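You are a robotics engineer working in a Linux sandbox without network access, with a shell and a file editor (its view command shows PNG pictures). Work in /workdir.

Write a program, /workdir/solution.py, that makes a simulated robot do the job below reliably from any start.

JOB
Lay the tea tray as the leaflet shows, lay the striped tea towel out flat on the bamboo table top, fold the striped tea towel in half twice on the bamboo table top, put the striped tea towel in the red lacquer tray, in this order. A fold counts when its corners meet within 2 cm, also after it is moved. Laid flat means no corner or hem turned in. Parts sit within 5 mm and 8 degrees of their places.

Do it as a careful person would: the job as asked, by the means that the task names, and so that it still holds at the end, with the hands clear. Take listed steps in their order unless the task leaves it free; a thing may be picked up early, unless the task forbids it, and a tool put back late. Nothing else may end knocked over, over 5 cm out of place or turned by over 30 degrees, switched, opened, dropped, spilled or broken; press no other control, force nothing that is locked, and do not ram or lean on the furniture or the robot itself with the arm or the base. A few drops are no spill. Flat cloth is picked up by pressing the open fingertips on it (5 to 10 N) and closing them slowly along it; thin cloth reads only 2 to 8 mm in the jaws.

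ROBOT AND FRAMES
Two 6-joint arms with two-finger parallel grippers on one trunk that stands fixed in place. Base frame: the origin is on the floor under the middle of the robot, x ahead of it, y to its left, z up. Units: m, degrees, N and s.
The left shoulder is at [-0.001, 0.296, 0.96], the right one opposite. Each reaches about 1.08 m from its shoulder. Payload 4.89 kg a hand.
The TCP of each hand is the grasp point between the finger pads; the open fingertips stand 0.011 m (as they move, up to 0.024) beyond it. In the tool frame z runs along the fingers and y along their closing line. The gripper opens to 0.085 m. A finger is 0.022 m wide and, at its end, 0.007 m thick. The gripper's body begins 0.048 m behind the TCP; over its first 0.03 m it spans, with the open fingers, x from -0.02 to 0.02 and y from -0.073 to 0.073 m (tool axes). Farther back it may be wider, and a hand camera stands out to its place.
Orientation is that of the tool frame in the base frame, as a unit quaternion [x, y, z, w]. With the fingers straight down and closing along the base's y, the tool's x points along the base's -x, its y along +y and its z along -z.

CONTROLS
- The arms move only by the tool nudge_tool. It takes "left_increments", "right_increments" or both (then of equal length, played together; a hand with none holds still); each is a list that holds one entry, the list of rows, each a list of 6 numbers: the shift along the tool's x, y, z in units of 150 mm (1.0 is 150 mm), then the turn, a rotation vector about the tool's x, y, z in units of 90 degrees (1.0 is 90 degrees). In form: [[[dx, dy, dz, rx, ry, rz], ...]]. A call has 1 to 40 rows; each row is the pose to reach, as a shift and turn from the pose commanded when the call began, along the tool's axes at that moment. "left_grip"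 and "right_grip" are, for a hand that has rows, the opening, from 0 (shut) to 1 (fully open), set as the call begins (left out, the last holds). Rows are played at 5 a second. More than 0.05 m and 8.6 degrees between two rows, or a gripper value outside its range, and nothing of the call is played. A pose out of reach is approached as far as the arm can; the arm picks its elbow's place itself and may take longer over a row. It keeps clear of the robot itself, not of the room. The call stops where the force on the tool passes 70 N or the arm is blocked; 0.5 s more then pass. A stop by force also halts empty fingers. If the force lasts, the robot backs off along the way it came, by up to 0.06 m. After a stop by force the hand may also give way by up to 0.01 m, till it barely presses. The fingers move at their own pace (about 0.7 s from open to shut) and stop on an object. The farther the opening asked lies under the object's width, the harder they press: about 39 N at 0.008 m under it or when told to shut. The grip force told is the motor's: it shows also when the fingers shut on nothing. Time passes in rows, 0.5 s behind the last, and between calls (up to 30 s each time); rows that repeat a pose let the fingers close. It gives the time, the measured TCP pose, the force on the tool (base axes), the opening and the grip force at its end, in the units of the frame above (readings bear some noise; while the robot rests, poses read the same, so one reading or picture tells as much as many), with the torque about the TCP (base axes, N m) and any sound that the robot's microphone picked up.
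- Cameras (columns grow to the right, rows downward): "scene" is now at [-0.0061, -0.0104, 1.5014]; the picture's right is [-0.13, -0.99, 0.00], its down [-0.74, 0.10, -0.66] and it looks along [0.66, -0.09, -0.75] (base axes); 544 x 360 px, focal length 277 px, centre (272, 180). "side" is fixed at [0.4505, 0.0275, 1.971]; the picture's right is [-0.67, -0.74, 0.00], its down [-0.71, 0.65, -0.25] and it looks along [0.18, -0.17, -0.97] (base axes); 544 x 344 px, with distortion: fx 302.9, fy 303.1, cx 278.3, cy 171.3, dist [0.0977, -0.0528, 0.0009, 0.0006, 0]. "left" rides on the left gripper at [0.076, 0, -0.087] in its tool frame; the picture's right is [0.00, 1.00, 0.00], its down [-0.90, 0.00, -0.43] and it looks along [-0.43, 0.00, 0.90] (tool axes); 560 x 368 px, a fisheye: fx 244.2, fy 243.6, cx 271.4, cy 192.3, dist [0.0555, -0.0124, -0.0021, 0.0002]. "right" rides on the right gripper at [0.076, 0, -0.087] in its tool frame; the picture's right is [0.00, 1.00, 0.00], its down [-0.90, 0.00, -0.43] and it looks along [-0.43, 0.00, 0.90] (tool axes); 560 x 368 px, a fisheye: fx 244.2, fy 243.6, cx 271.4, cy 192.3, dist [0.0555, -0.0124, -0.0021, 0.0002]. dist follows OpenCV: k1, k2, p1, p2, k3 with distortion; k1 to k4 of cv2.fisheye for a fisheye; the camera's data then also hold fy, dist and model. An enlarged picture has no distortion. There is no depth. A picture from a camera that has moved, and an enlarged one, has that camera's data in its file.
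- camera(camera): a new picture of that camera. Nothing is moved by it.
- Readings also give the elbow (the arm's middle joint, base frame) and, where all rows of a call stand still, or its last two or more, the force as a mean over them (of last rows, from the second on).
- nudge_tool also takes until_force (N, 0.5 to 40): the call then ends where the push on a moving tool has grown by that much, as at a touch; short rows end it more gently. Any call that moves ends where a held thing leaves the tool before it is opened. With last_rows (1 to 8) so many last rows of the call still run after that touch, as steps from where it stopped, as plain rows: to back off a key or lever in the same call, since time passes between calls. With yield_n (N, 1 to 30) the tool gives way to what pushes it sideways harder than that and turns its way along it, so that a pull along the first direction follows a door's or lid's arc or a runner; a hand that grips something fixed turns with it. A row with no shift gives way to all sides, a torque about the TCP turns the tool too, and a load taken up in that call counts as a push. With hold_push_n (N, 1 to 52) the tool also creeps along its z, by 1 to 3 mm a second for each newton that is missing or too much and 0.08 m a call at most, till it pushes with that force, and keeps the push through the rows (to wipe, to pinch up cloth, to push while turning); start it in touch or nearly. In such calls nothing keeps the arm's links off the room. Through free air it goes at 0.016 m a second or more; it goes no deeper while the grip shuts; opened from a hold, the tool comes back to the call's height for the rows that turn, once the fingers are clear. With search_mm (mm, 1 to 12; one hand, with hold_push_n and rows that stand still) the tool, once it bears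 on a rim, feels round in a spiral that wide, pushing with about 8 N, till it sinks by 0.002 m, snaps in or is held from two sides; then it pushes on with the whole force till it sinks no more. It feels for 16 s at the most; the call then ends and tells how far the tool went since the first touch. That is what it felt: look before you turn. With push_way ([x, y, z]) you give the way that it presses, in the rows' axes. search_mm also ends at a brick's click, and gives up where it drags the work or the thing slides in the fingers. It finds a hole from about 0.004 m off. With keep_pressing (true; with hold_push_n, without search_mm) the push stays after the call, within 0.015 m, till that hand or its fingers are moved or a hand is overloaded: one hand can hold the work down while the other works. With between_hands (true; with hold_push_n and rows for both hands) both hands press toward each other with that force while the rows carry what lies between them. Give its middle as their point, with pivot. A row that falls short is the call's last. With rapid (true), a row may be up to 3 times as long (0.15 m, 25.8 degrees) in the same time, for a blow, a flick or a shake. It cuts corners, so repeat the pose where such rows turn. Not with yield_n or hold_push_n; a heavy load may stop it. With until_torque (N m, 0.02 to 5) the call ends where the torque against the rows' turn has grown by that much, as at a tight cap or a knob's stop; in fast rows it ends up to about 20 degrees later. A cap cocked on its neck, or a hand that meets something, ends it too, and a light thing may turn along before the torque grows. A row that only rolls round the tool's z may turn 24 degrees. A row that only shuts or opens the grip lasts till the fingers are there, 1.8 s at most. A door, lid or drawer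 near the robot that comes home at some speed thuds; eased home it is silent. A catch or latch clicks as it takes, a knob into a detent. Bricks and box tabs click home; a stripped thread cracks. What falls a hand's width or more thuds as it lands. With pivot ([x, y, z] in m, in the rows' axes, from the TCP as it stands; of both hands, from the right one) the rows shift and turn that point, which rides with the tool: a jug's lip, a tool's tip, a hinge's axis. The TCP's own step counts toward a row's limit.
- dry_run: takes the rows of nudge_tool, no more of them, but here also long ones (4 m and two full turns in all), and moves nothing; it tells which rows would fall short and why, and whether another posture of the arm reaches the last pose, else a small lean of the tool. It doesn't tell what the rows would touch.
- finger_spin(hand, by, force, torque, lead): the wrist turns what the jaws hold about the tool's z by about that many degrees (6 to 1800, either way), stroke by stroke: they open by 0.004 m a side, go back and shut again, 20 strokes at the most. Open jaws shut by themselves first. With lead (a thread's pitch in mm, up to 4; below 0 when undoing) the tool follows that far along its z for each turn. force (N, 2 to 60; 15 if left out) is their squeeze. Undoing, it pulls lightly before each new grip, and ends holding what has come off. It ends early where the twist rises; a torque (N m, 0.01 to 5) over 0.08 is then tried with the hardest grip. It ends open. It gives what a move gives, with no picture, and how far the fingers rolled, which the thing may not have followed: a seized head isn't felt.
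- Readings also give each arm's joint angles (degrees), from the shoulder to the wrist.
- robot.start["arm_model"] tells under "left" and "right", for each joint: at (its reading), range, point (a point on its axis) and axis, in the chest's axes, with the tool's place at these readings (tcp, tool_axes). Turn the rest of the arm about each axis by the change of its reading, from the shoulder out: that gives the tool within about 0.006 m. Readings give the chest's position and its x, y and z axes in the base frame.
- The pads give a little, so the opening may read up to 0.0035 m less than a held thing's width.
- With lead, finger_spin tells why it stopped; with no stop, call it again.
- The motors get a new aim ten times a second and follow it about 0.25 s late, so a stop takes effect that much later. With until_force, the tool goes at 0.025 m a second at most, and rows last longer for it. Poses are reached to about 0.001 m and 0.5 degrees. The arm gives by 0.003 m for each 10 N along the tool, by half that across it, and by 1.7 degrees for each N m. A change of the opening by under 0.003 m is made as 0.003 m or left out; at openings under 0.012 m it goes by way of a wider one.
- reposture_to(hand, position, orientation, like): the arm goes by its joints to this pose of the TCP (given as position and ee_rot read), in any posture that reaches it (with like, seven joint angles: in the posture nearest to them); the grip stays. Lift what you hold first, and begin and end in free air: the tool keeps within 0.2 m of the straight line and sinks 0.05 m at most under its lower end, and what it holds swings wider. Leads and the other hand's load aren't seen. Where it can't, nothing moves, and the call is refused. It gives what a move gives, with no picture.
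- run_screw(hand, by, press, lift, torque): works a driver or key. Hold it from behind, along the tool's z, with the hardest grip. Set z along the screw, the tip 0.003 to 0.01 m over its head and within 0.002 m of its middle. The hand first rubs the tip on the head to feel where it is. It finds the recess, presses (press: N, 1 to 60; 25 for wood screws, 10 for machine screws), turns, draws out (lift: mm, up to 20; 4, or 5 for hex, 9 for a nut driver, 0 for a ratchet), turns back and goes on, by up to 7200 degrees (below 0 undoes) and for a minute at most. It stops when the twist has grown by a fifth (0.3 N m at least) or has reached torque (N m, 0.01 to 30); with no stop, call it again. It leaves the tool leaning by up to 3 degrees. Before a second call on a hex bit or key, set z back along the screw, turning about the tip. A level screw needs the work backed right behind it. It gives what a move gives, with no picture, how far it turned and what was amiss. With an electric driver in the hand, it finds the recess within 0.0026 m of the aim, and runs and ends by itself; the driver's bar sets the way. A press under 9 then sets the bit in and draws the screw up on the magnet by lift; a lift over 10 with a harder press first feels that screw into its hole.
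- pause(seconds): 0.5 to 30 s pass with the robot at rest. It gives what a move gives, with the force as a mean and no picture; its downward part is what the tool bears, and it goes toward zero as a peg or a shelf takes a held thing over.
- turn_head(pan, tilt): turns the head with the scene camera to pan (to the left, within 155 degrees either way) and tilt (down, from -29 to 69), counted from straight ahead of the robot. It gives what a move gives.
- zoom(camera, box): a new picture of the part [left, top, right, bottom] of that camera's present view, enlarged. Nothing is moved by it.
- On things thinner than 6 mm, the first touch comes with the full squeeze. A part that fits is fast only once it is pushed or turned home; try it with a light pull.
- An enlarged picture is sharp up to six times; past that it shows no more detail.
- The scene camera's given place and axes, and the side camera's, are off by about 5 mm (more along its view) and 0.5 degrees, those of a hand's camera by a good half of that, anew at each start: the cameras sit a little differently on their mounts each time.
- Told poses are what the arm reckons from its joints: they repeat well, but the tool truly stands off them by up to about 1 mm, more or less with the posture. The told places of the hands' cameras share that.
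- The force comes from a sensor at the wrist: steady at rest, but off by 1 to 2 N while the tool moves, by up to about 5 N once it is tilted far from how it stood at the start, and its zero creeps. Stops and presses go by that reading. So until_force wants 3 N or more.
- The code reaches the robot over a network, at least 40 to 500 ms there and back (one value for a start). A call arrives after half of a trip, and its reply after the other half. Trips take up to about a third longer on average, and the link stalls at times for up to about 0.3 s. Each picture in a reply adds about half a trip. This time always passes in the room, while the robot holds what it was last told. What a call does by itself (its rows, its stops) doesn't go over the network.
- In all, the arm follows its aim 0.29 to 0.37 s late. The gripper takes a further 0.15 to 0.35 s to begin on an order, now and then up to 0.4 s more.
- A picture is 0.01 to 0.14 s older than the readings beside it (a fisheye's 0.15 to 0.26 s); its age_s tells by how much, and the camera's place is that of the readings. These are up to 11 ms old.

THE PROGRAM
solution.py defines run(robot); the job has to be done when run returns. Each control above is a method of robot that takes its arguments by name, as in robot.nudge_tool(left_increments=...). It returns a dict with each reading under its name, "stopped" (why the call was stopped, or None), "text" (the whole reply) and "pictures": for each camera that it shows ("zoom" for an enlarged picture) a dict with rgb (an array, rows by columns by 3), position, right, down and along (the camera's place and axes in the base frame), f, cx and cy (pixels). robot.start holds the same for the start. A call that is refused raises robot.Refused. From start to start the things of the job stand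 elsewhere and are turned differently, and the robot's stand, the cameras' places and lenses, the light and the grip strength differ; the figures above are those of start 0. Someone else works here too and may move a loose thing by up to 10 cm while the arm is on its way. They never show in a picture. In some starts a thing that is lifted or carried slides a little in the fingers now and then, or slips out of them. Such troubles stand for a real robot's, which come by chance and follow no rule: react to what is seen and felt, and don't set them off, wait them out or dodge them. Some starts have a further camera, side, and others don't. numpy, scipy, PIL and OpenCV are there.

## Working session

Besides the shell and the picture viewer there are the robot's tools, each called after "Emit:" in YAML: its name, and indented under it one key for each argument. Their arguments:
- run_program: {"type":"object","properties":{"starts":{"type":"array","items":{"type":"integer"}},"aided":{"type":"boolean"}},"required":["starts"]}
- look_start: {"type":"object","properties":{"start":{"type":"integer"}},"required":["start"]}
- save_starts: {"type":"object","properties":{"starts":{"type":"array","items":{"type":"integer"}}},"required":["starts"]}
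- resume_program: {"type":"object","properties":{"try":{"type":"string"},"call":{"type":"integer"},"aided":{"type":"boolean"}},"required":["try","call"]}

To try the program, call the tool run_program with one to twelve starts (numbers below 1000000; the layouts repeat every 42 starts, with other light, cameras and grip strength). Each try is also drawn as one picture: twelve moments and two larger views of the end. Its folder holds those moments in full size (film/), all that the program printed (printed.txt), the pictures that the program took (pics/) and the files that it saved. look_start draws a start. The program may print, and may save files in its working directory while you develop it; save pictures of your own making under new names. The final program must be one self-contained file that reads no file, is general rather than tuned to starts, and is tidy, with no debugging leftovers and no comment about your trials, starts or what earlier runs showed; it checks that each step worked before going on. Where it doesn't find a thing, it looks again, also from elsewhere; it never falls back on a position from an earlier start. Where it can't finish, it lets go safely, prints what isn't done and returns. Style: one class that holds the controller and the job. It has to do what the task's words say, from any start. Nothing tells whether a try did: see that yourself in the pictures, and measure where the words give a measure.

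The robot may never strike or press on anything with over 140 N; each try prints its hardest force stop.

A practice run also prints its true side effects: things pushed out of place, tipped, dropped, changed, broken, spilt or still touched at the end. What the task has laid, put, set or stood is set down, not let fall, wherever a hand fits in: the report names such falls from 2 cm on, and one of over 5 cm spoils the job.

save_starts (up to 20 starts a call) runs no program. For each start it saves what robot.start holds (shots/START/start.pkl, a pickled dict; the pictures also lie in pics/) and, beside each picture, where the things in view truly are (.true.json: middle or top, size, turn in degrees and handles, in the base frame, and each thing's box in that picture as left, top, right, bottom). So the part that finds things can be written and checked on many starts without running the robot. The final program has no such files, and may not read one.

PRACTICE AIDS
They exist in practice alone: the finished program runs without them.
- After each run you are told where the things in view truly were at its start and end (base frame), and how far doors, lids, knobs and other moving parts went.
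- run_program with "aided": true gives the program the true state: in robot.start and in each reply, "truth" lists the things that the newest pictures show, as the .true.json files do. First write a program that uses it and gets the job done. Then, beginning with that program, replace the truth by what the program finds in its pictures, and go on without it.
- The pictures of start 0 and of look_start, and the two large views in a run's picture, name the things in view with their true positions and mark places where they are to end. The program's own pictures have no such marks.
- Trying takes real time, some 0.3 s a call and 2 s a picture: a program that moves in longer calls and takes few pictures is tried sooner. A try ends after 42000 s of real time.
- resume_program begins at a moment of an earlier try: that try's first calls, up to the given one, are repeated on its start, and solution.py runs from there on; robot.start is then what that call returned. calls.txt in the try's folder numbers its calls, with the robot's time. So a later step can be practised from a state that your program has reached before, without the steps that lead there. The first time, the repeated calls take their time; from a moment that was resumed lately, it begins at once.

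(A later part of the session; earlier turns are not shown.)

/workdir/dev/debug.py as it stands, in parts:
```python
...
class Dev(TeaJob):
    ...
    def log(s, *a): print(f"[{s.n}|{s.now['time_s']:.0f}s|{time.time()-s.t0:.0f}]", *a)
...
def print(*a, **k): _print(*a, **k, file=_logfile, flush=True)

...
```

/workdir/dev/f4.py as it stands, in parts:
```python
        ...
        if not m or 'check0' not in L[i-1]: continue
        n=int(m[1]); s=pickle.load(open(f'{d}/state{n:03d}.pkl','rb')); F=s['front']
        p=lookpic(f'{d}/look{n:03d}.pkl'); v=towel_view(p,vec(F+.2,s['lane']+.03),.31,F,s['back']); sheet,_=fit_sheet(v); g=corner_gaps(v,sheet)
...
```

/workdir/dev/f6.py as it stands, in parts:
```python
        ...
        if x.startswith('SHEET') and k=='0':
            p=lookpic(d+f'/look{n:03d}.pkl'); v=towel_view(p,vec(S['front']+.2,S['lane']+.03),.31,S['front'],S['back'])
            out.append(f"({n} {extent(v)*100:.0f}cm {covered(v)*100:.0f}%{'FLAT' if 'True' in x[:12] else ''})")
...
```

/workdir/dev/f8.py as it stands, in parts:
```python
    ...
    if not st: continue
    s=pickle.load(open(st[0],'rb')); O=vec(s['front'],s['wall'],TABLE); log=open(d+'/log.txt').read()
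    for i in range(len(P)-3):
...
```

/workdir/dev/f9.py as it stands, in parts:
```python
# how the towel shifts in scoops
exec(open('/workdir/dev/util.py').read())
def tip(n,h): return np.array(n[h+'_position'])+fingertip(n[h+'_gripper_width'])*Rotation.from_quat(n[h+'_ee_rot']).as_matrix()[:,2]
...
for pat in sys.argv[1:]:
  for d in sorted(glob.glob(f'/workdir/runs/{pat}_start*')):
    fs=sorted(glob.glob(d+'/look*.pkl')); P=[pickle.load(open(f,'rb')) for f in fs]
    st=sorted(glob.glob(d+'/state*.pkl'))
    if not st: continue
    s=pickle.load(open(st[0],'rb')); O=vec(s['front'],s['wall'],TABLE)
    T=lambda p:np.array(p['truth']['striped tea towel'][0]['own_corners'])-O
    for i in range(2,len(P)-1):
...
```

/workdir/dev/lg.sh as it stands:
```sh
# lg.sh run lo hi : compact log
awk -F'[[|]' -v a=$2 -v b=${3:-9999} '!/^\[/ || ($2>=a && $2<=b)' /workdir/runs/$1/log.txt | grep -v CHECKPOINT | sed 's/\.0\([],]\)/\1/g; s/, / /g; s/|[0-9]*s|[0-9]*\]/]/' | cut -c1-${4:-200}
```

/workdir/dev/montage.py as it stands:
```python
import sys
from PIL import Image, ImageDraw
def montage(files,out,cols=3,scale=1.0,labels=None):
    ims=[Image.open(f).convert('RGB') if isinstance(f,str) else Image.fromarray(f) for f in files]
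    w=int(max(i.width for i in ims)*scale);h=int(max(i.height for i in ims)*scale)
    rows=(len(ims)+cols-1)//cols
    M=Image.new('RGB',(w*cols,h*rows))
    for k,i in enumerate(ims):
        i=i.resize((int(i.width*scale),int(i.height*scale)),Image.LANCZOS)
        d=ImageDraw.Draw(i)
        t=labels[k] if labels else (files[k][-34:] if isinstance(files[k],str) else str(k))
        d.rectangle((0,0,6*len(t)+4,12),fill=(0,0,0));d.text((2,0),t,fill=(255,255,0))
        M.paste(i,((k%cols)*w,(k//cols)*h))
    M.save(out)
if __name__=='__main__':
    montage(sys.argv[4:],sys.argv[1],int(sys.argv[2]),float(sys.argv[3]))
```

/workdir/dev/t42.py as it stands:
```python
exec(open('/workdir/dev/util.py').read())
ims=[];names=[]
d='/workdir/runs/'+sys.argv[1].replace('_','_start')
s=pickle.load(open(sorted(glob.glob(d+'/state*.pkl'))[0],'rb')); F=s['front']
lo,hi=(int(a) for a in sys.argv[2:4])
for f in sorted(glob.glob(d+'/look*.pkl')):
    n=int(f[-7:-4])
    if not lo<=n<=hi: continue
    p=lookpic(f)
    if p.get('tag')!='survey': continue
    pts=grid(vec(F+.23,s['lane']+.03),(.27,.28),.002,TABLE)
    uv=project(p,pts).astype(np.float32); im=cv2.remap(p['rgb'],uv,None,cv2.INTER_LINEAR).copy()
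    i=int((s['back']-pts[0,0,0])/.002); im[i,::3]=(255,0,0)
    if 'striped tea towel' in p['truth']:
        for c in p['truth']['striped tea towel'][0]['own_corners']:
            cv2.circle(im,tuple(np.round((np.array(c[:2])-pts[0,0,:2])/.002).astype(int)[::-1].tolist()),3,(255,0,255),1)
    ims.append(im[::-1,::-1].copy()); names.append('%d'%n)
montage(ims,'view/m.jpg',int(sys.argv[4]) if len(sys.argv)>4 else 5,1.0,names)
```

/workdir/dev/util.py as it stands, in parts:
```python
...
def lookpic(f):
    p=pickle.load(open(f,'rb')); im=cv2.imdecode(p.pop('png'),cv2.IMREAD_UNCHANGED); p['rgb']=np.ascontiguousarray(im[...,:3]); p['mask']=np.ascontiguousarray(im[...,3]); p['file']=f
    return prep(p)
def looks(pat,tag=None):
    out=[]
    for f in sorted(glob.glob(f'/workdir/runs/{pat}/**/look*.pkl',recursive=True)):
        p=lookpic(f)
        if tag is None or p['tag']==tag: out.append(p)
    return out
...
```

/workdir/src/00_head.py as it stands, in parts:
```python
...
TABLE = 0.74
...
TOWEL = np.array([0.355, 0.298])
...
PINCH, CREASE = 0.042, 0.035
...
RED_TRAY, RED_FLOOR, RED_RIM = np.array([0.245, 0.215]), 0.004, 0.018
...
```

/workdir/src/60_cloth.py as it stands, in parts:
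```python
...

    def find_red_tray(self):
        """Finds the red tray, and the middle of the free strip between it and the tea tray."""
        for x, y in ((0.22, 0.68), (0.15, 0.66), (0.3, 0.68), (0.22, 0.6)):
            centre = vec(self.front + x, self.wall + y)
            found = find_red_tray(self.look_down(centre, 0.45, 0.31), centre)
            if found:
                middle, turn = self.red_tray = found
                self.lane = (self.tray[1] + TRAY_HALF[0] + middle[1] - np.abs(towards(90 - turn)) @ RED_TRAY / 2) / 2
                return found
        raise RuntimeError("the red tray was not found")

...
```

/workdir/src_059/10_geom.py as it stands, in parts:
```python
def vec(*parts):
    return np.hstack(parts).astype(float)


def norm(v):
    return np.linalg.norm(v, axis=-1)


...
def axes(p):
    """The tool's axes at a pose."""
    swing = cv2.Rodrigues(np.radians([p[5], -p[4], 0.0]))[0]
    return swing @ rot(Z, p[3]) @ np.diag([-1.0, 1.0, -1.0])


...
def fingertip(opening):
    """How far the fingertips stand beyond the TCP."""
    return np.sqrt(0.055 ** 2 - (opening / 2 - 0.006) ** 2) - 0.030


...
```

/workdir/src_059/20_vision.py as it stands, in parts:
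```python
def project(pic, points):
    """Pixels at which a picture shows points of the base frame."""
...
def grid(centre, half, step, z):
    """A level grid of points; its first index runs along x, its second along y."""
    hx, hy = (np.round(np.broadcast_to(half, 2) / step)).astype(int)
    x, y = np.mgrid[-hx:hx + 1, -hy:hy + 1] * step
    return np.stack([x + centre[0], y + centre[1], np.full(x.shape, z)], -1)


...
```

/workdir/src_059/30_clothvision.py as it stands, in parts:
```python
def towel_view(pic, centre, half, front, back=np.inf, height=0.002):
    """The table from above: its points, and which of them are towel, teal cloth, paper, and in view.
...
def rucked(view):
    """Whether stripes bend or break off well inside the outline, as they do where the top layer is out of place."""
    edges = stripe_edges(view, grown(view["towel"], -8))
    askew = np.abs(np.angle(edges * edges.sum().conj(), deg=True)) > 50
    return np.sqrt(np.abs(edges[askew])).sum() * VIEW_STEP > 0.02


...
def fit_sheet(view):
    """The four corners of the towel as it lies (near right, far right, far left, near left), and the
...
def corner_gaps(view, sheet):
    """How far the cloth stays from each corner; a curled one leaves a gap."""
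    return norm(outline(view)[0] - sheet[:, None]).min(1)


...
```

```bash
cd /workdir; sh dev/lg.sh 059_start110 425 760 150 | grep "check0\|SHEET\|stroke_out\|lay_flat\|draw_over\|lay_doubled\|anew" | sed 's/stroke_out .*/stroke/; s/TOWEL check0//; s/ -> None//; s/\[{.*//' | cut -c1-110 | head -70; python3 dev/t42.py 059_110 420 760 7
```

```text
Taking the towel anew: the towel has left the fingers.
[425]  [[22 612 3] [370 602 1] [350 345 1] [22 321 10]] 0.97 0.756 [0 0.0852]
[425] SHEET True ([345 288 361 298] 0.0037 [4 15 9 4]) area 0.981
[433] stroke
[441] stroke
[444]  [[45 598 5] [388 565 1] [361 310 1] [50 311 10]] 0.9 0.764 [0 0.0852]
[444] SHEET False ([338 269 346 287] 0.0043 [1 9 1 2]) area 0.907
[456] lay_doubled []
[459]  [[47 650 21] [248 389 4] [50 230 3] [241 453 1]] 0.5 0.761 [0.0504 0.0852]
[459] SHEET False ([261 101 254 450] 0.0102 [11 4 1 6]) area 0.502
[471] draw_over_edge 
[474]  [[12 577 5] [349 605 1] [359 356 9] [85 296 11]] 0.86 0.764 [0.0504 0.0852]
[474] SHEET False ([315 239 361 299] 0.0088 [9 3 19 5]) area 0.862
[494] lay_flat 
[497]  [[18 608 5] [372 598 4] [354 336 1] [21 318 10]] 0.98 0.756 [0 0.0848]
[497] SHEET True ([344 288 359 298] 0.0029 [3 9 5 2]) area 0.982
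[505] stroke
[508]  [[24 603 5] [372 583 3] [354 327 1] [33 317 10]] 0.93 0.755 [0 0.0852]
[508] SHEET False ([340 275 351 290] 0.0041 [1 6 3 2]) area 0.932
[520] draw_over_edge 
[523]  [[35 609 3] [376 615 6] [352 346 2] [48 318 9]] 0.95 0.755 [0.0508 0.0852]
[523] SHEET False ([334 292 350 296] 0.0063 [4 6 6 2]) area 0.956
[543] lay_flat 
[546]  [[22 606 3] [373 602 4] [351 337 1] [25 316 10]] 0.98 0.756 [0 0.0852]
[546] SHEET True ([344 292 353 296] 0.0038 [2 11 2 3]) area 0.978
[554] stroke
[557]  [[28 601 3] [373 589 4] [358 327 1] [40 315 9]] 0.92 0.756 [0 0.0852]
[557] SHEET False ([340 278 347 287] 0.0065 [0 9 1 2]) area 0.926
[569] lay_doubled []
[572]  [[238 351 3] [30 566 1] [236 398 1] [50 157 23]] 0.51 0.765 [0.0496 0.0848]
[572] SHEET False ([134 339 333 336] 0.0195 [1 54 19 39]) area 0.496
[584] draw_over_edge 
[587]  [[26 597 3] [379 602 5] [367 351 1] [38 306 11]] 0.96 0.757 [0.0504 0.0852]
[587] SHEET False ([346 277 352 299] 0.0046 [6 12 2 3]) area 0.954
[607] lay_flat 
Taking the towel anew: the towel would not lie flat.
[612]  [[21 607 4] [376 607 4] [355 325 1] [27 316 11]] 0.98 0.755 [0 0.0852]
[612] SHEET True ([347 289 353 299] 0.0031 [5 2 2 2]) area 0.981
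[627] SHEET True ([175 293 179 303] 0.003 [3 0 2 6]) area 1.007
[637] SHEET True ([292 177 299 171] 0.0027 [1 3 6 4]) area 0.984
[647] SHEET True ([274 175 294 175] 0.014 [2 3 4 11]) area 0.945
[664] SHEET False ([155 181 152 180] 0.0014 [1 10 9 8]) area 1.056
Taking the towel anew: the fold came out uneven.
[668]  [[278 588 6] [272 591 1] [229 554 4] [290 586 1]] 0.27 0.78 [0.0196 0.0848]
[668] SHEET False ([155 182 152 180] 0.0013 [1 10 8 8]) area 0.264
[682]  [[363 558 17] [204 441 5] [88 273 8] [218 470 2]] 0.3 0.777 [0.0496 0.0852]
[682] SHEET False ([171 317 110 375] 0.0122 [14 16 25 8]) area 0.293
[694] lay_doubled []
[697]  [[47 645 4] [235 374 12] [66 229 14] [232 433 1]] 0.45 0.771 [0.05 0.0852]
[697] SHEET False ([239 92 255 437] 0.0224 [20 1 1 0]) area 0.452
[709] draw_over_edge 
[712]  [[6 600 2] [348 590 1] [348 354 1] [47 309 7]] 0.87 0.766 [0.05 0.0852]
[712] SHEET False ([309 256 363 300] 0.0229 [4 1 21 9]) area 0.879
[732] lay_flat 
[735]  [[18 609 5] [372 598 7] [355 333 1] [17 318 8]] 0.97 0.756 [0 0.0852]
[735] SHEET True ([344 289 359 298] 0.0027 [2 7 2 2]) area 0.983
[743] stroke
[746]  [[22 607 4] [373 592 7] [360 320 1] [23 316 8]] 0.97 0.756 [0 0.0852]
[746] SHEET True ([344 287 355 294] 0.004 [1 3 2 2]) area 0.971
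Taking the towel anew: the fold came out uneven.
```

View /workdir/view/m.jpg

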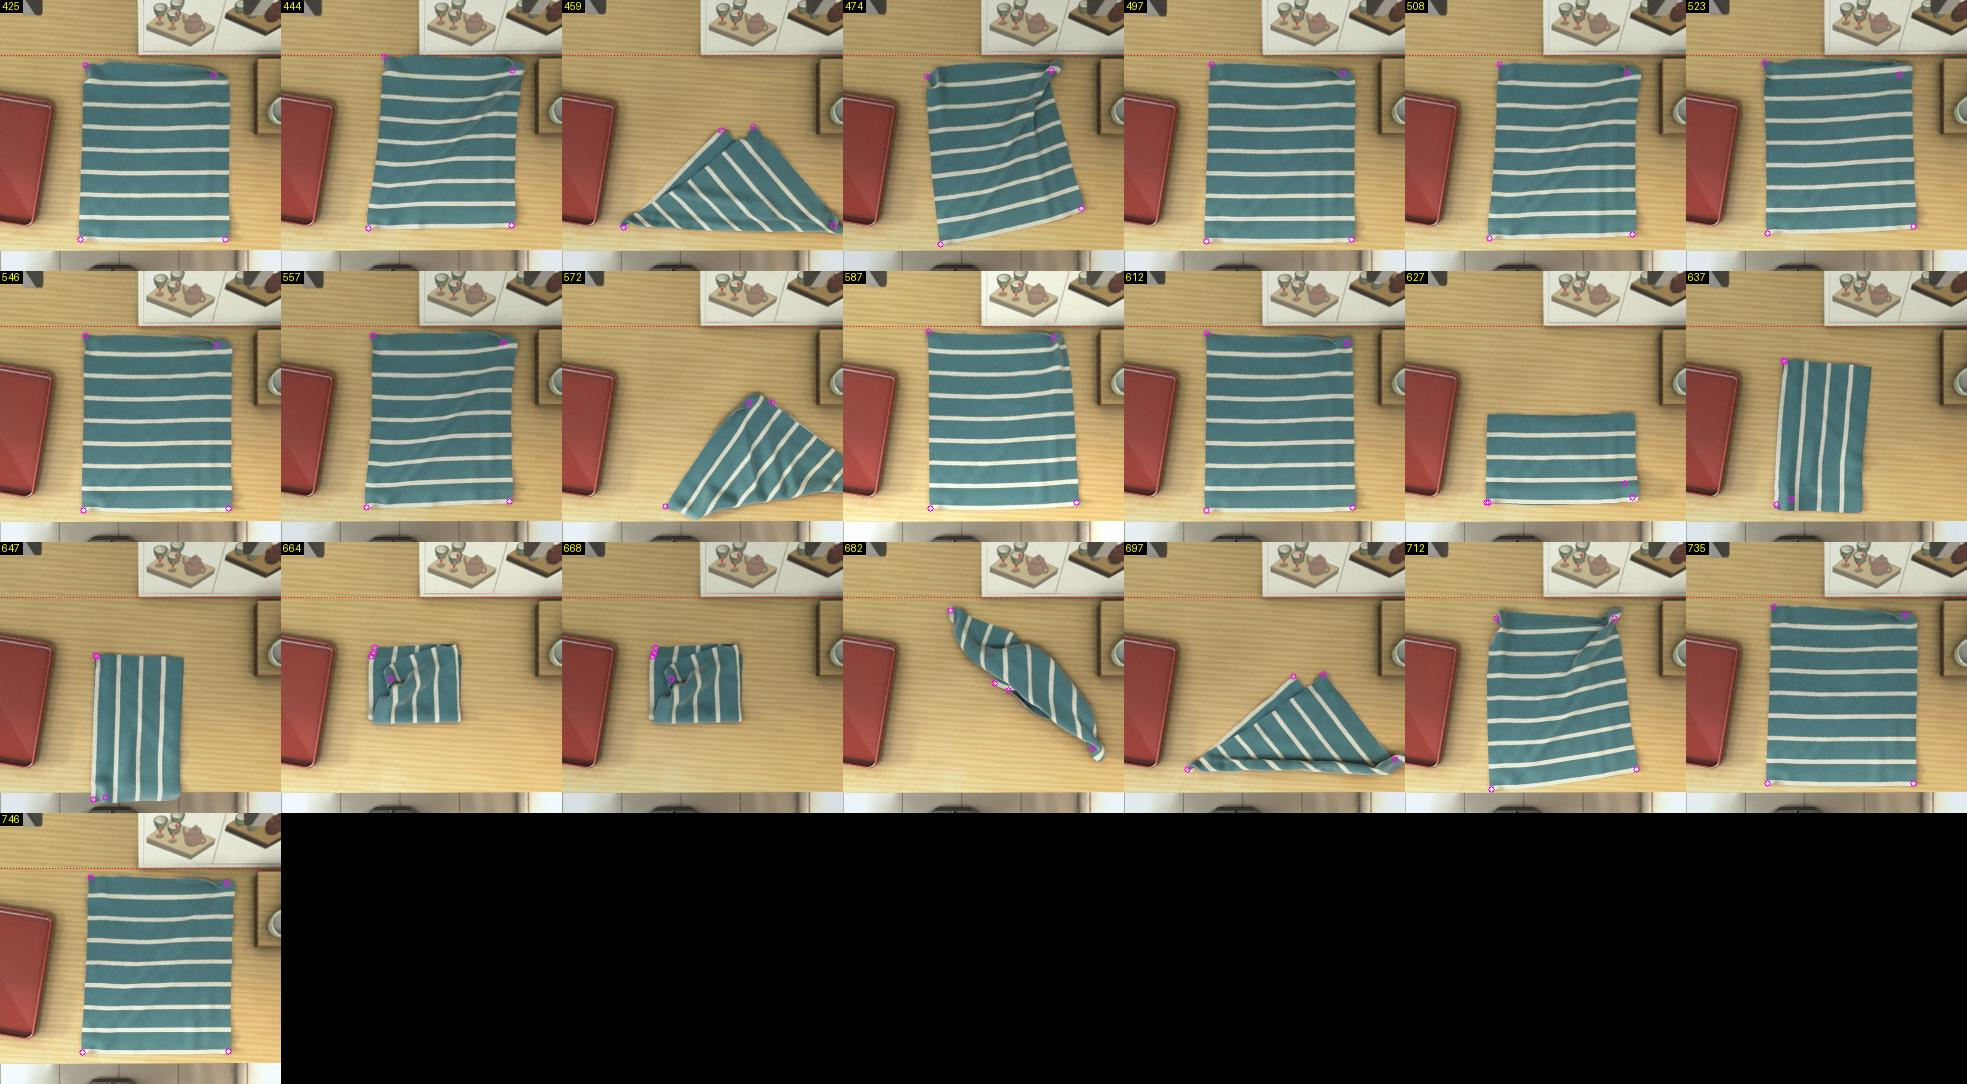

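```bash
cd /workdir; for r in 053_start47 052_start23; do sh dev/lg.sh $r 90 300 150 | grep "check[01]\|SHEET\|stroke_out\|lay_flat\|draw_over\|lay_doubled\|anew\|pinch" | sed 's/stroke_out .*/stroke/; s/TOWEL check//; s/ -> None//; s/\[{.*//; s/{.*}//' | cut -c1-110 | tail -42; done
```

```text
[153] 0 [[224 619 1] [222 496 1] [284 392 1] [376 506 1]] 0.24 0.815 [0.0853 0.0853]
[153] SHEET False ([73 166 227 204] 0.0105 [1 0 10 33]) area 0.224
[157] pinch   [0.0035 0.0032]
[165] lay_doubled []
[168] 0 [[58 616 24] [289 394 1] [52 229 1] [167 368 5]] 0.56 0.776 [0.0505 0.0853]
[168] SHEET False ([307 352 260 168] 0.0121 [20 19 9 2]) area 0.557
[172] pinch   [0.0065 0.0035]
[180] draw_over_edge 
[183] 0 [[6 568 1] [334 527 2] [373 319 1] [81 284 6]] 0.88 0.765 [0.0505 0.0853]
[183] SHEET False ([311 258 367 300] 0.0362 [4 0 46 9]) area 0.873
[187] pinch   [0.0024 0.0027]
[203] lay_flat 
[206] 0 [[42 591 1] [376 544 1] [368 269 8] [20 299 6]] 0.99 0.751 [0 0.0853]
[206] SHEET True ([354 292 356 299] 0.0035 [2 0 13 4]) area 0.999
[214] stroke
[217] 0 [[42 591 1] [378 542 1] [368 269 8] [20 299 6]] 0.99 0.752 [0 0.0853]
[217] SHEET True ([354 291 358 299] 0.003 [3 1 14 4]) area 0.999
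[221] pinch   [0.0043 0.0027]
[229] draw_over_edge 
[232] 0 [[349 590 20] [65 581 11] [53 296 1] [347 305 14]] 0.91 0.764 [0.05 0.0853]
[232] SHEET False ([328 286 314 300] 0.0021 [7 1 6 10]) area 0.899
[236] pinch   [0.0035 0.0035]
[252] lay_flat 
[255] 0 [[369 594 10] [28 573 8] [26 289 1] [376 303 1]] 1.0 0.75 [0 0.0853]
[255] SHEET True ([355 293 357 299] 0.0016 [5 2 1 11]) area 1.004
[263] stroke
[271] stroke
[274] 0 [[370 594 10] [19 581 10] [25 290 1] [377 303 1]] 1.0 0.75 [0 0.0853]
[274] SHEET True ([355 292 357 300] 0.0019 [4 2 1 4]) area 1.005
[278] pinch   [0.0024 0.0027]
[289] 1 [[39 593 1] [43 574 12] [57 282 1] [35 297 6]] 0.52 0.753 [0.0224 0.0853]
[289] SHEET False ([179 299 180 317] 0.0022 [18 1 1 5]) area 1.048
Taking the towel anew: the fold came out uneven.
[293] 0 [[39 593 1] [43 574 12] [57 282 1] [35 297 6]] 0.52 0.753 [0.0224 0.0853]
[293] SHEET False ([179 299 179 318] 0.0021 [18 1 0 4]) area 0.524
[97] 0 [[248 633 1] [173 526 1] [149 418 1] [336 488 1]] 0.24 0.798 [0.0852 0.0852]
[97] SHEET False ([209 221 174 79] 0.017 [9 14 16 0]) area 0.235
[101] pinch   [0.0048 0.004]
[109] lay_doubled []
[112] 0 [[53 683 29] [221 460 1] [54 238 5] [268 517 1]] 0.52 0.769 [0.0504 0.0848]
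[112] SHEET False ([267 88 287 462] 0.0059 [1 4 3 15]) area 0.514
[116] pinch   [0.004 0.0028]
[124] draw_over_edge 
[127] 0 [[380 595 17] [59 623 10] [9 342 5] [360 317 1]] 0.95 0.763 [0.0504 0.0852]
[127] SHEET False ([360 283 330 293] 0.0024 [1 6 3 10]) area 0.947
[131] pinch   [0.0024 0.0024]
[147] lay_flat 
[150] 0 [[376 629 12] [35 608 7] [29 323 4] [385 338 1]] 1.0 0.752 [0 0.0852]
[150] SHEET True ([359 292 355 298] 0.0017 [1 1 1 11]) area 1.005
[158] stroke
[161] 0 [[376 629 12] [27 616 8] [29 323 4] [385 338 1]] 1.0 0.752 [0 0.0852]
[161] SHEET True ([359 292 354 298] 0.0017 [2 1 1 4]) area 1.005
[165] pinch   [0.0024 0.0024]
[176] 1 [[61 639 1] [44 620 8] [38 326 3] [37 342 1]] 0.52 0.768 [0.0224 0.0852]
[176] SHEET False ([180 301 174 316] 0.0027 [3 3 1 18]) area 1.037
Taking the towel anew: the fold came out uneven.
[180] 0 [[61 639 1] [44 620 8] [38 326 3] [37 342 1]] 0.52 0.768 [0.0224 0.0852]
[180] SHEET False ([180 300 173 316] 0.0027 [4 3 1 18]) area 0.518
[184] pinch   [0.002]
[194] 0 [[32 417 1] [-4 353 15] [145 505 1] [159 551 2]] 0.3 0.81 [0.0504 0.0848]
[194] SHEET False ([168 156 182 297] 0.0189 [13 5 18 8]) area 0.310
[198] pinch   [0.006]
[207] 0 [[143 449 1] [170 408 1] [103 454 2] [93 456 7]] 0.23 0.793 [0.0504 0.0852]
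[207] SHEET False ([223 137 191 138] 0.0187 [24 6 21 2]) area 0.253
[211] pinch   [0.0048]
[218] pinch   [0.0044]
[225] pinch   [0.0064]
[235] 0 [[165 542 13] [90 405 7] [156 495 13] [199 529 1]] 0.23 0.801 [0.0504 0.0852]
[235] SHEET False ([83 258 144 195] 0.0123 [18 10 29 10]) area 0.230
```

```bash
cd /workdir; cat > dev/t61.py <<'EOF'
# surveys with the following pinch spots: t61.py cols RUN_START:lo-hi ...
exec(open('/workdir/dev/util.py').read())
import re,ast
ims=[];names=[]
for spec in sys.argv[2:]:
    r,g=spec.split(':'); lo,hi=map(int,g.split('-'))
    d='/workdir/runs/'+r.replace('_','_start')
    s=pickle.load(open(sorted(glob.glob(d+'/state*.pkl'))[0],'rb')); F=s['front']
    L=open(d+'/log.txt').read().split('\n')
    pin=[(int(m[1]),ast.literal_eval(m[2]),m[3]) for l in L for m in [re.match(r'\[(\d+)\|.*\] pinch (\{.*\}) .*(\[[^\]]*\])$',l)] if m]
    act=[(int(m[1]),m[2]) for l in L for m in [re.match(r'\[(\d+)\|[^\]]*\] (lay_doubled|draw_over_edge|lay_flat|put_towel_down|stroke_out)',l)] if m]
    fs=[f for f in sorted(glob.glob(d+'/look*.pkl'),key=lambda f:int(f.split('look')[-1][:-4]))]
    for f in fs:
        n=int(f.split('look')[-1][:-4])
        if not lo<=n<=hi: continue
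        p=lookpic(f)
        if p.get('tag')!='survey': continue
        pts=grid(vec(F+.2,s['lane']+.02),(.22,.27),.002,TABLE)
        uv=project(p,pts).astype(np.float32); im=cv2.remap(p['rgb'],uv,None,cv2.INTER_LINEAR).copy()
        px=lambda c:tuple(np.round((np.array(c[:2])-pts[0,0,:2])/.002).astype(int)[::-1].tolist())
        if 'striped tea towel' in p['truth']:
            for k,c in enumerate(p['truth']['striped tea towel'][0]['own_corners']): cv2.circle(im,px(c),4,(255,0,255) if k%2 else (0,0,255),1)
        nx=[q for q in pin if n<q[0]<=n+12][:1]; w=''
        for _,P,w in nx:
            for h,q in P.items():
                q=np.array(q); R=axes(q); t=q[:3]+fingertip(PINCH)*R[:,2]
                cv2.line(im,px(t-.021*R[:,1]),px(t+.021*R[:,1]),(255,0,0),2)
        a=[x[1] for x in act if x[0]>n][:1]
        ims.append(im[::-1,::-1].copy()); names.append('%s:%d %s %s'%(r[4:],n,a[0][:8] if a else '',w.replace('0.00','')))
montage(ims,'/workdir/view/m.jpg',int(sys.argv[1]),1.0,names)
EOF
python3 dev/t61.py 7 059_84:180-420 059_85:97-266 059_141:194-314
```

```text
(no output)
```

View /workdir/view/m.jpg

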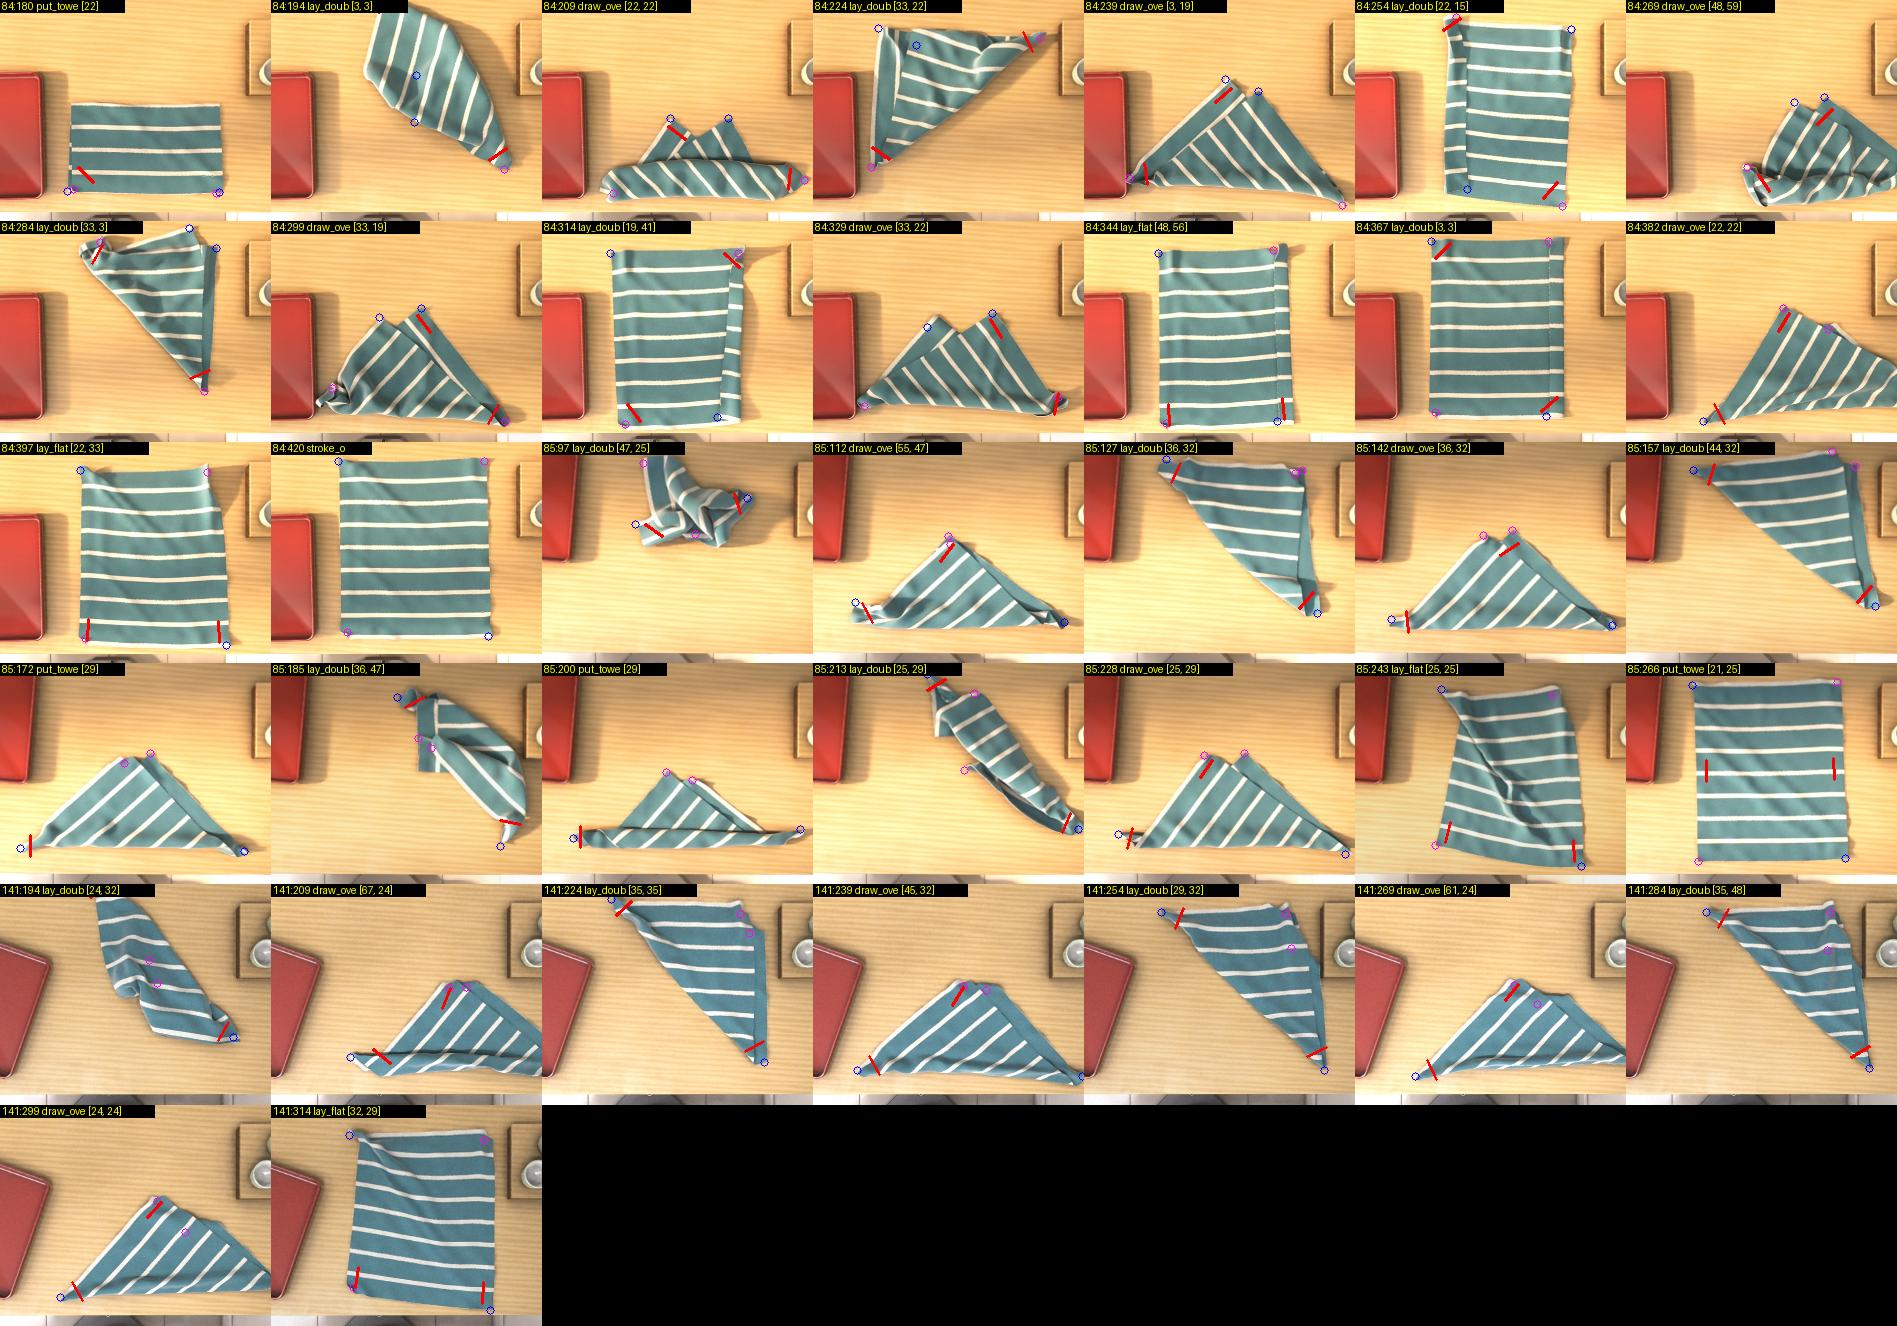

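```bash
cd /workdir; cat dev/util.py | head -40; cat > dev/t62.py <<'EOF'
# quartered checks: outline features against the true spread
exec(open('/workdir/dev/util.py').read())
import re
rows=[]
for pat in sys.argv[1:]:
  for d in sorted(glob.glob(f'/workdir/runs/{pat}_start*')):
    st=sorted(glob.glob(d+'/state*.pkl'))
    if not st: continue
    log=open(d+'/log.txt').read()
    for m in re.finditer(r'\[(\d+)\|[^\]]*\] TOWEL check2',log):
        n=int(m[1]); f=d+f'/look{n:03d}.pkl'; p=lookpic(f); s=pickle.load(open(d+f'/state{n:03d}.pkl','rb'))
        C=np.array(p['truth']['striped tea towel'][0]['own_corners']); tray=p['tag']!='survey'
        if C[:,0].min()<s['front']+.005: continue
        v=towel_view(p,s['red_tray'][0],.2,s['front'],height=RED_FLOOR+.004) if tray else towel_view(p,vec(s['front']+.2,s['lane']+.03),.31,s['front'],s['back'])
        r=fit_sheet(v)
        if r is None: continue
        sh=r[0]; L=1000*norm(np.roll(sh,-1,0)-sh); g=1000*corner_gaps(v,sh); k=norm(sh-C[:,:2].mean(0)).argmin()
        L=np.roll(L,2-k); g=np.roll(g,2-k)
        q3=1000*norm(C[:,None]-C).max(); q2=1000*norm(C[:,None,:2]-C[:,:2]).max()
        rows.append((q2,q3,d.split('/')[-1].replace('start','')+'@%d'%n,'tray' if tray else 'turn' if k!=2 else 'fold',L.round().astype(int).tolist(),g.round().astype(int).tolist(),round(1000*r[1],1),bool(rucked(v)),(1000*norm(C[:,:2]-sh[k])).round().astype(int).tolist()))
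pickle.dump(rows,open('/workdir/dev/q_rows.pkl','wb'))
for r in sorted(rows):
    if r[0]>13.5 or r[1]>17.5: print('%.0f %.0f'%r[:2],*[str(x).replace(', ',' ') for x in r[2:]])
print(len(rows))
EOF
python3 dev/t62.py 049 052 053 059
```

```text
import glob, json, pickle, sys
sys.path.insert(0,'/workdir/dev')
from montage import montage
from PIL import Image
for f in sorted(glob.glob('/workdir/src/[0-3]*.py')): exec(compile(open(f).read(),f,'exec'))
np.set_printoptions(precision=4, suppress=True, linewidth=200)
def truth(i):
    T={}
    for f in glob.glob(f'/workdir/shots/{i}/pics/*.true.json'):
        for t in json.load(open(f))['things']: T[t['name'],tuple(t.get('centre',t.get('top')))]=t
    return list(T.values())
def prep(pic):
    pic['tone']=toned(pic['rgb'],pic['mask']); return pic
def startpic(i,h):
    st=pickle.load(open(f'/workdir/shots/{i}/start.pkl','rb')); pic=st['pictures'][h]
    pic['mask']=unhidden(pic,np.array(st[h+'_position'])+finger_blocks(st[h+'_gripper_width'])@Rotation.from_quat(st[h+'_ee_rot']).as_matrix().T) if h!='scene' else np.ones(pic['rgb'].shape[:2],np.uint8)
    return prep(pic)
def filepic(f):
    pic={k:(np.array(v) if isinstance(v,list) else v) for k,v in json.load(open(f.replace('.png','.json'))).items()}
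    pic['rgb']=np.array(Image.open(f).convert('RGB')); pic['mask']=np.ones(pic['rgb'].shape[:2],np.uint8)
    return prep(pic)
def disp(tone,seen=None):
    im=np.clip(tone*np.array([190,150,95]),0,255).astype(np.uint8)
    if seen is not None: im[~seen]=im[~seen]//2+np.array([60,0,60],np.uint8)
    return im
def flip(im): return np.ascontiguousarray(im[::-1,::-1])
def lookpic(f):
    p=pickle.load(open(f,'rb')); im=cv2.imdecode(p.pop('png'),cv2.IMREAD_UNCHANGED); p['rgb']=np.ascontiguousarray(im[...,:3]); p['mask']=np.ascontiguousarray(im[...,3]); p['file']=f
    return prep(p)
def looks(pat,tag=None):
    out=[]
    for f in sorted(glob.glob(f'/workdir/runs/{pat}/**/look*.pkl',recursive=True)):
        p=lookpic(f)
        if tag is None or p['tag']==tag: out.append(p)
    return out
def drawview(pic,view,marks=(),truthc=None):
    tone,seen=sample(pic,view['points']); im=np.ascontiguousarray(disp(tone,seen)); o=view['points'][0,0,:2]
    px=lambda p:tuple(np.round((np.asarray(p)[:2]-o)/VIEW_STEP).astype(int)[::-1].tolist())
    im[view['towel']&~grown(view['towel'],-1)]=(255,255,0)
    tips=find_tips(view)
10 21 059_199@726 tray [148 178 148 183] [2 2 2 2] 2.3 False [4 14 6 9]
12 18 049_2@576 tray [146 178 151 179] [2 2 4 1] 2.4 False [6 15 8 10]
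12 19 049_19@448 fold [149 183 152 180] [3 9 4 2] 3.5 False [9 13 18 6]
13 21 049_2@228 fold [145 180 136 179] [2 9 1 2] 1.9 False [5 5 2 8]
13 21 049_19@458 turn [149 182 150 179] [2 9 3 3] 2.6 False [8 12 17 8]
13 19 049_2@238 turn [146 177 141 178] [2 9 3 4] 3.1 False [3 8 8 11]
14 14 049_4@308 tray [148 178 150 182] [3 4 7 2] 2.6 False [9 12 3 9]
14 16 059_85@579 fold [135 180 146 174] [2 2 9 3] 2.3 True [10 17 9 12]
14 16 049_4@277 turn [149 184 150 179] [3 7 3 3] 1.1 False [12 17 3 9]
14 17 049_4@267 fold [149 185 148 178] [4 7 3 1] 1.3 False [12 14 2 7]
14 18 053_43@244 turn [149 179 152 180] [5 5 4 2] 1.0 False [4 10 7 5]
14 22 059_84@515 turn [146 180 150 179] [2 2 5 3] 0.9 False [7 12 5 4]
14 14 059_145@202 fold [149 177 150 182] [3 2 2 3] 1.2 False [2 12 5 8]
14 21 059_141@742 turn [150 177 152 181] [2 6 3 2] 1.3 False [2 9 7 14]
14 21 049_2@545 turn [148 180 151 182] [4 3 3 2] 1.4 False [3 9 10 9]
14 19 059_136@620 turn [154 185 142 176] [0 20 1 2] 1.5 False [10 5 8 7]
14 25 059_84@503 fold [148 179 146 181] [3 3 4 2] 1.4 False [9 13 2 4]
14 16 049_10@672 tray [147 183 152 177] [3 6 6 2] 1.5 False [4 6 12 9]
14 19 059_84@545 tray [146 183 147 180] [3 2 6 1] 2.1 False [4 14 7 5]
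14 19 049_19@681 turn [149 176 151 179] [3 2 3 3] 1.1 True [10 18 4 7]
14 19 049_19@671 fold [149 177 149 178] [3 3 3 2] 1.5 False [8 14 3 2]
14 18 049_3@213 fold [149 183 146 180] [3 4 2 1] 1.3 False [3 8 9 13]
15 22 059_141@730 fold [152 177 152 181] [2 6 1 3] 2.4 False [6 13 11 17]
15 19 049_3@223 turn [149 183 151 180] [3 5 2 3] 0.8 False [2 11 10 16]
15 19 052_11@225 turn [147 179 144 177] [1 7 4 3] 3.1 False [4 5 15 6]
15 16 052_27@210 turn [149 182 151 178] [2 6 4 2] 1.9 False [9 11 8 14]
15 17 053_46@324 tray [145 178 154 181] [3 4 7 1] 3.3 False [6 16 16 20]
16 16 059_61@254 tray [144 176 155 180] [2 3 6 1] 2.5 False [14 20 5 14]
16 20 052_11@213 fold [148 179 142 179] [3 7 3 2] 2.1 False [6 5 11 4]
16 22 049_2@535 fold [147 179 149 182] [4 2 5 2] 1.7 False [6 13 10 10]
16 17 053_46@281 fold [143 175 153 181] [2 3 4 2] 1.9 False [1 12 11 17]
17 18 052_27@198 fold [149 182 150 180] [2 8 3 3] 1.8 False [9 9 6 12]
17 21 049_13@877 tray [149 176 154 180] [3 5 3 2] 1.2 False [5 7 11 22]
17 20 053_43@232 fold [150 178 150 179] [4 2 4 2] 1.7 False [6 12 7 4]
17 18 053_46@293 turn [144 174 156 182] [3 2 4 3] 1.3 False [2 13 10 16]
18 22 049_13@846 turn [150 176 152 181] [3 3 5 3] 1.6 False [6 5 6 15]
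18 19 049_13@202 fold [147 190 147 179] [4 3 8 2] 1.2 False [8 11 11 15]
18 23 049_13@836 fold [147 176 152 182] [3 3 3 1] 1.7 False [5 9 12 21]
19 21 059_85@318 fold [141 184 146 179] [3 8 6 3] 3.2 False [8 12 14 13]
19 21 059_85@330 turn [142 183 151 179] [3 7 9 3] 3.3 False [7 11 13 13]
22 22 049_0@268 turn [145 181 154 180] [3 3 12 0] 2.0 False [14 24 11 11]
23 23 049_0@258 fold [143 179 154 182] [2 2 12 1] 1.9 False [18 27 13 12]
23 27 059_179@477 turn [151 179 164 175] [4 8 6 4] 1.8 True [17 25 5 27]
24 24 059_136@756 fold [142 187 151 179] [2 4 13 3] 3.9 False [16 18 14 15]
25 26 049_0@298 tray [144 177 157 180] [2 3 10 1] 2.0 False [17 29 9 10]
29 34 049_19@817 fold [145 193 154 173] [3 15 1 8] 3.0 False [2 8 28 16]
45 47 049_13@519 fold [147 177 147 179] [2 1 0 3] 1.2 True [6 44 1 2]
45 47 049_13@529 turn [147 175 149 180] [3 1 2 2] 0.9 True [5 41 3 2]
48 48 059_188@286 fold [142 197 156 179] [2 5 20 0] 2.0 False [24 27 21 41]
69 69 059_110@664 fold [155 182 152 180] [1 10 9 8] 1.3 True [13 17 73 9]
144 146 059_110@808 fold [150 182 149 181] [2 10 12 3] 1.6 True [11 19 150 13]
264 265 049_13@560 tray [171 164 207 251] [6 8 10 41] 20.7 True [152 87 155 136]
123
```

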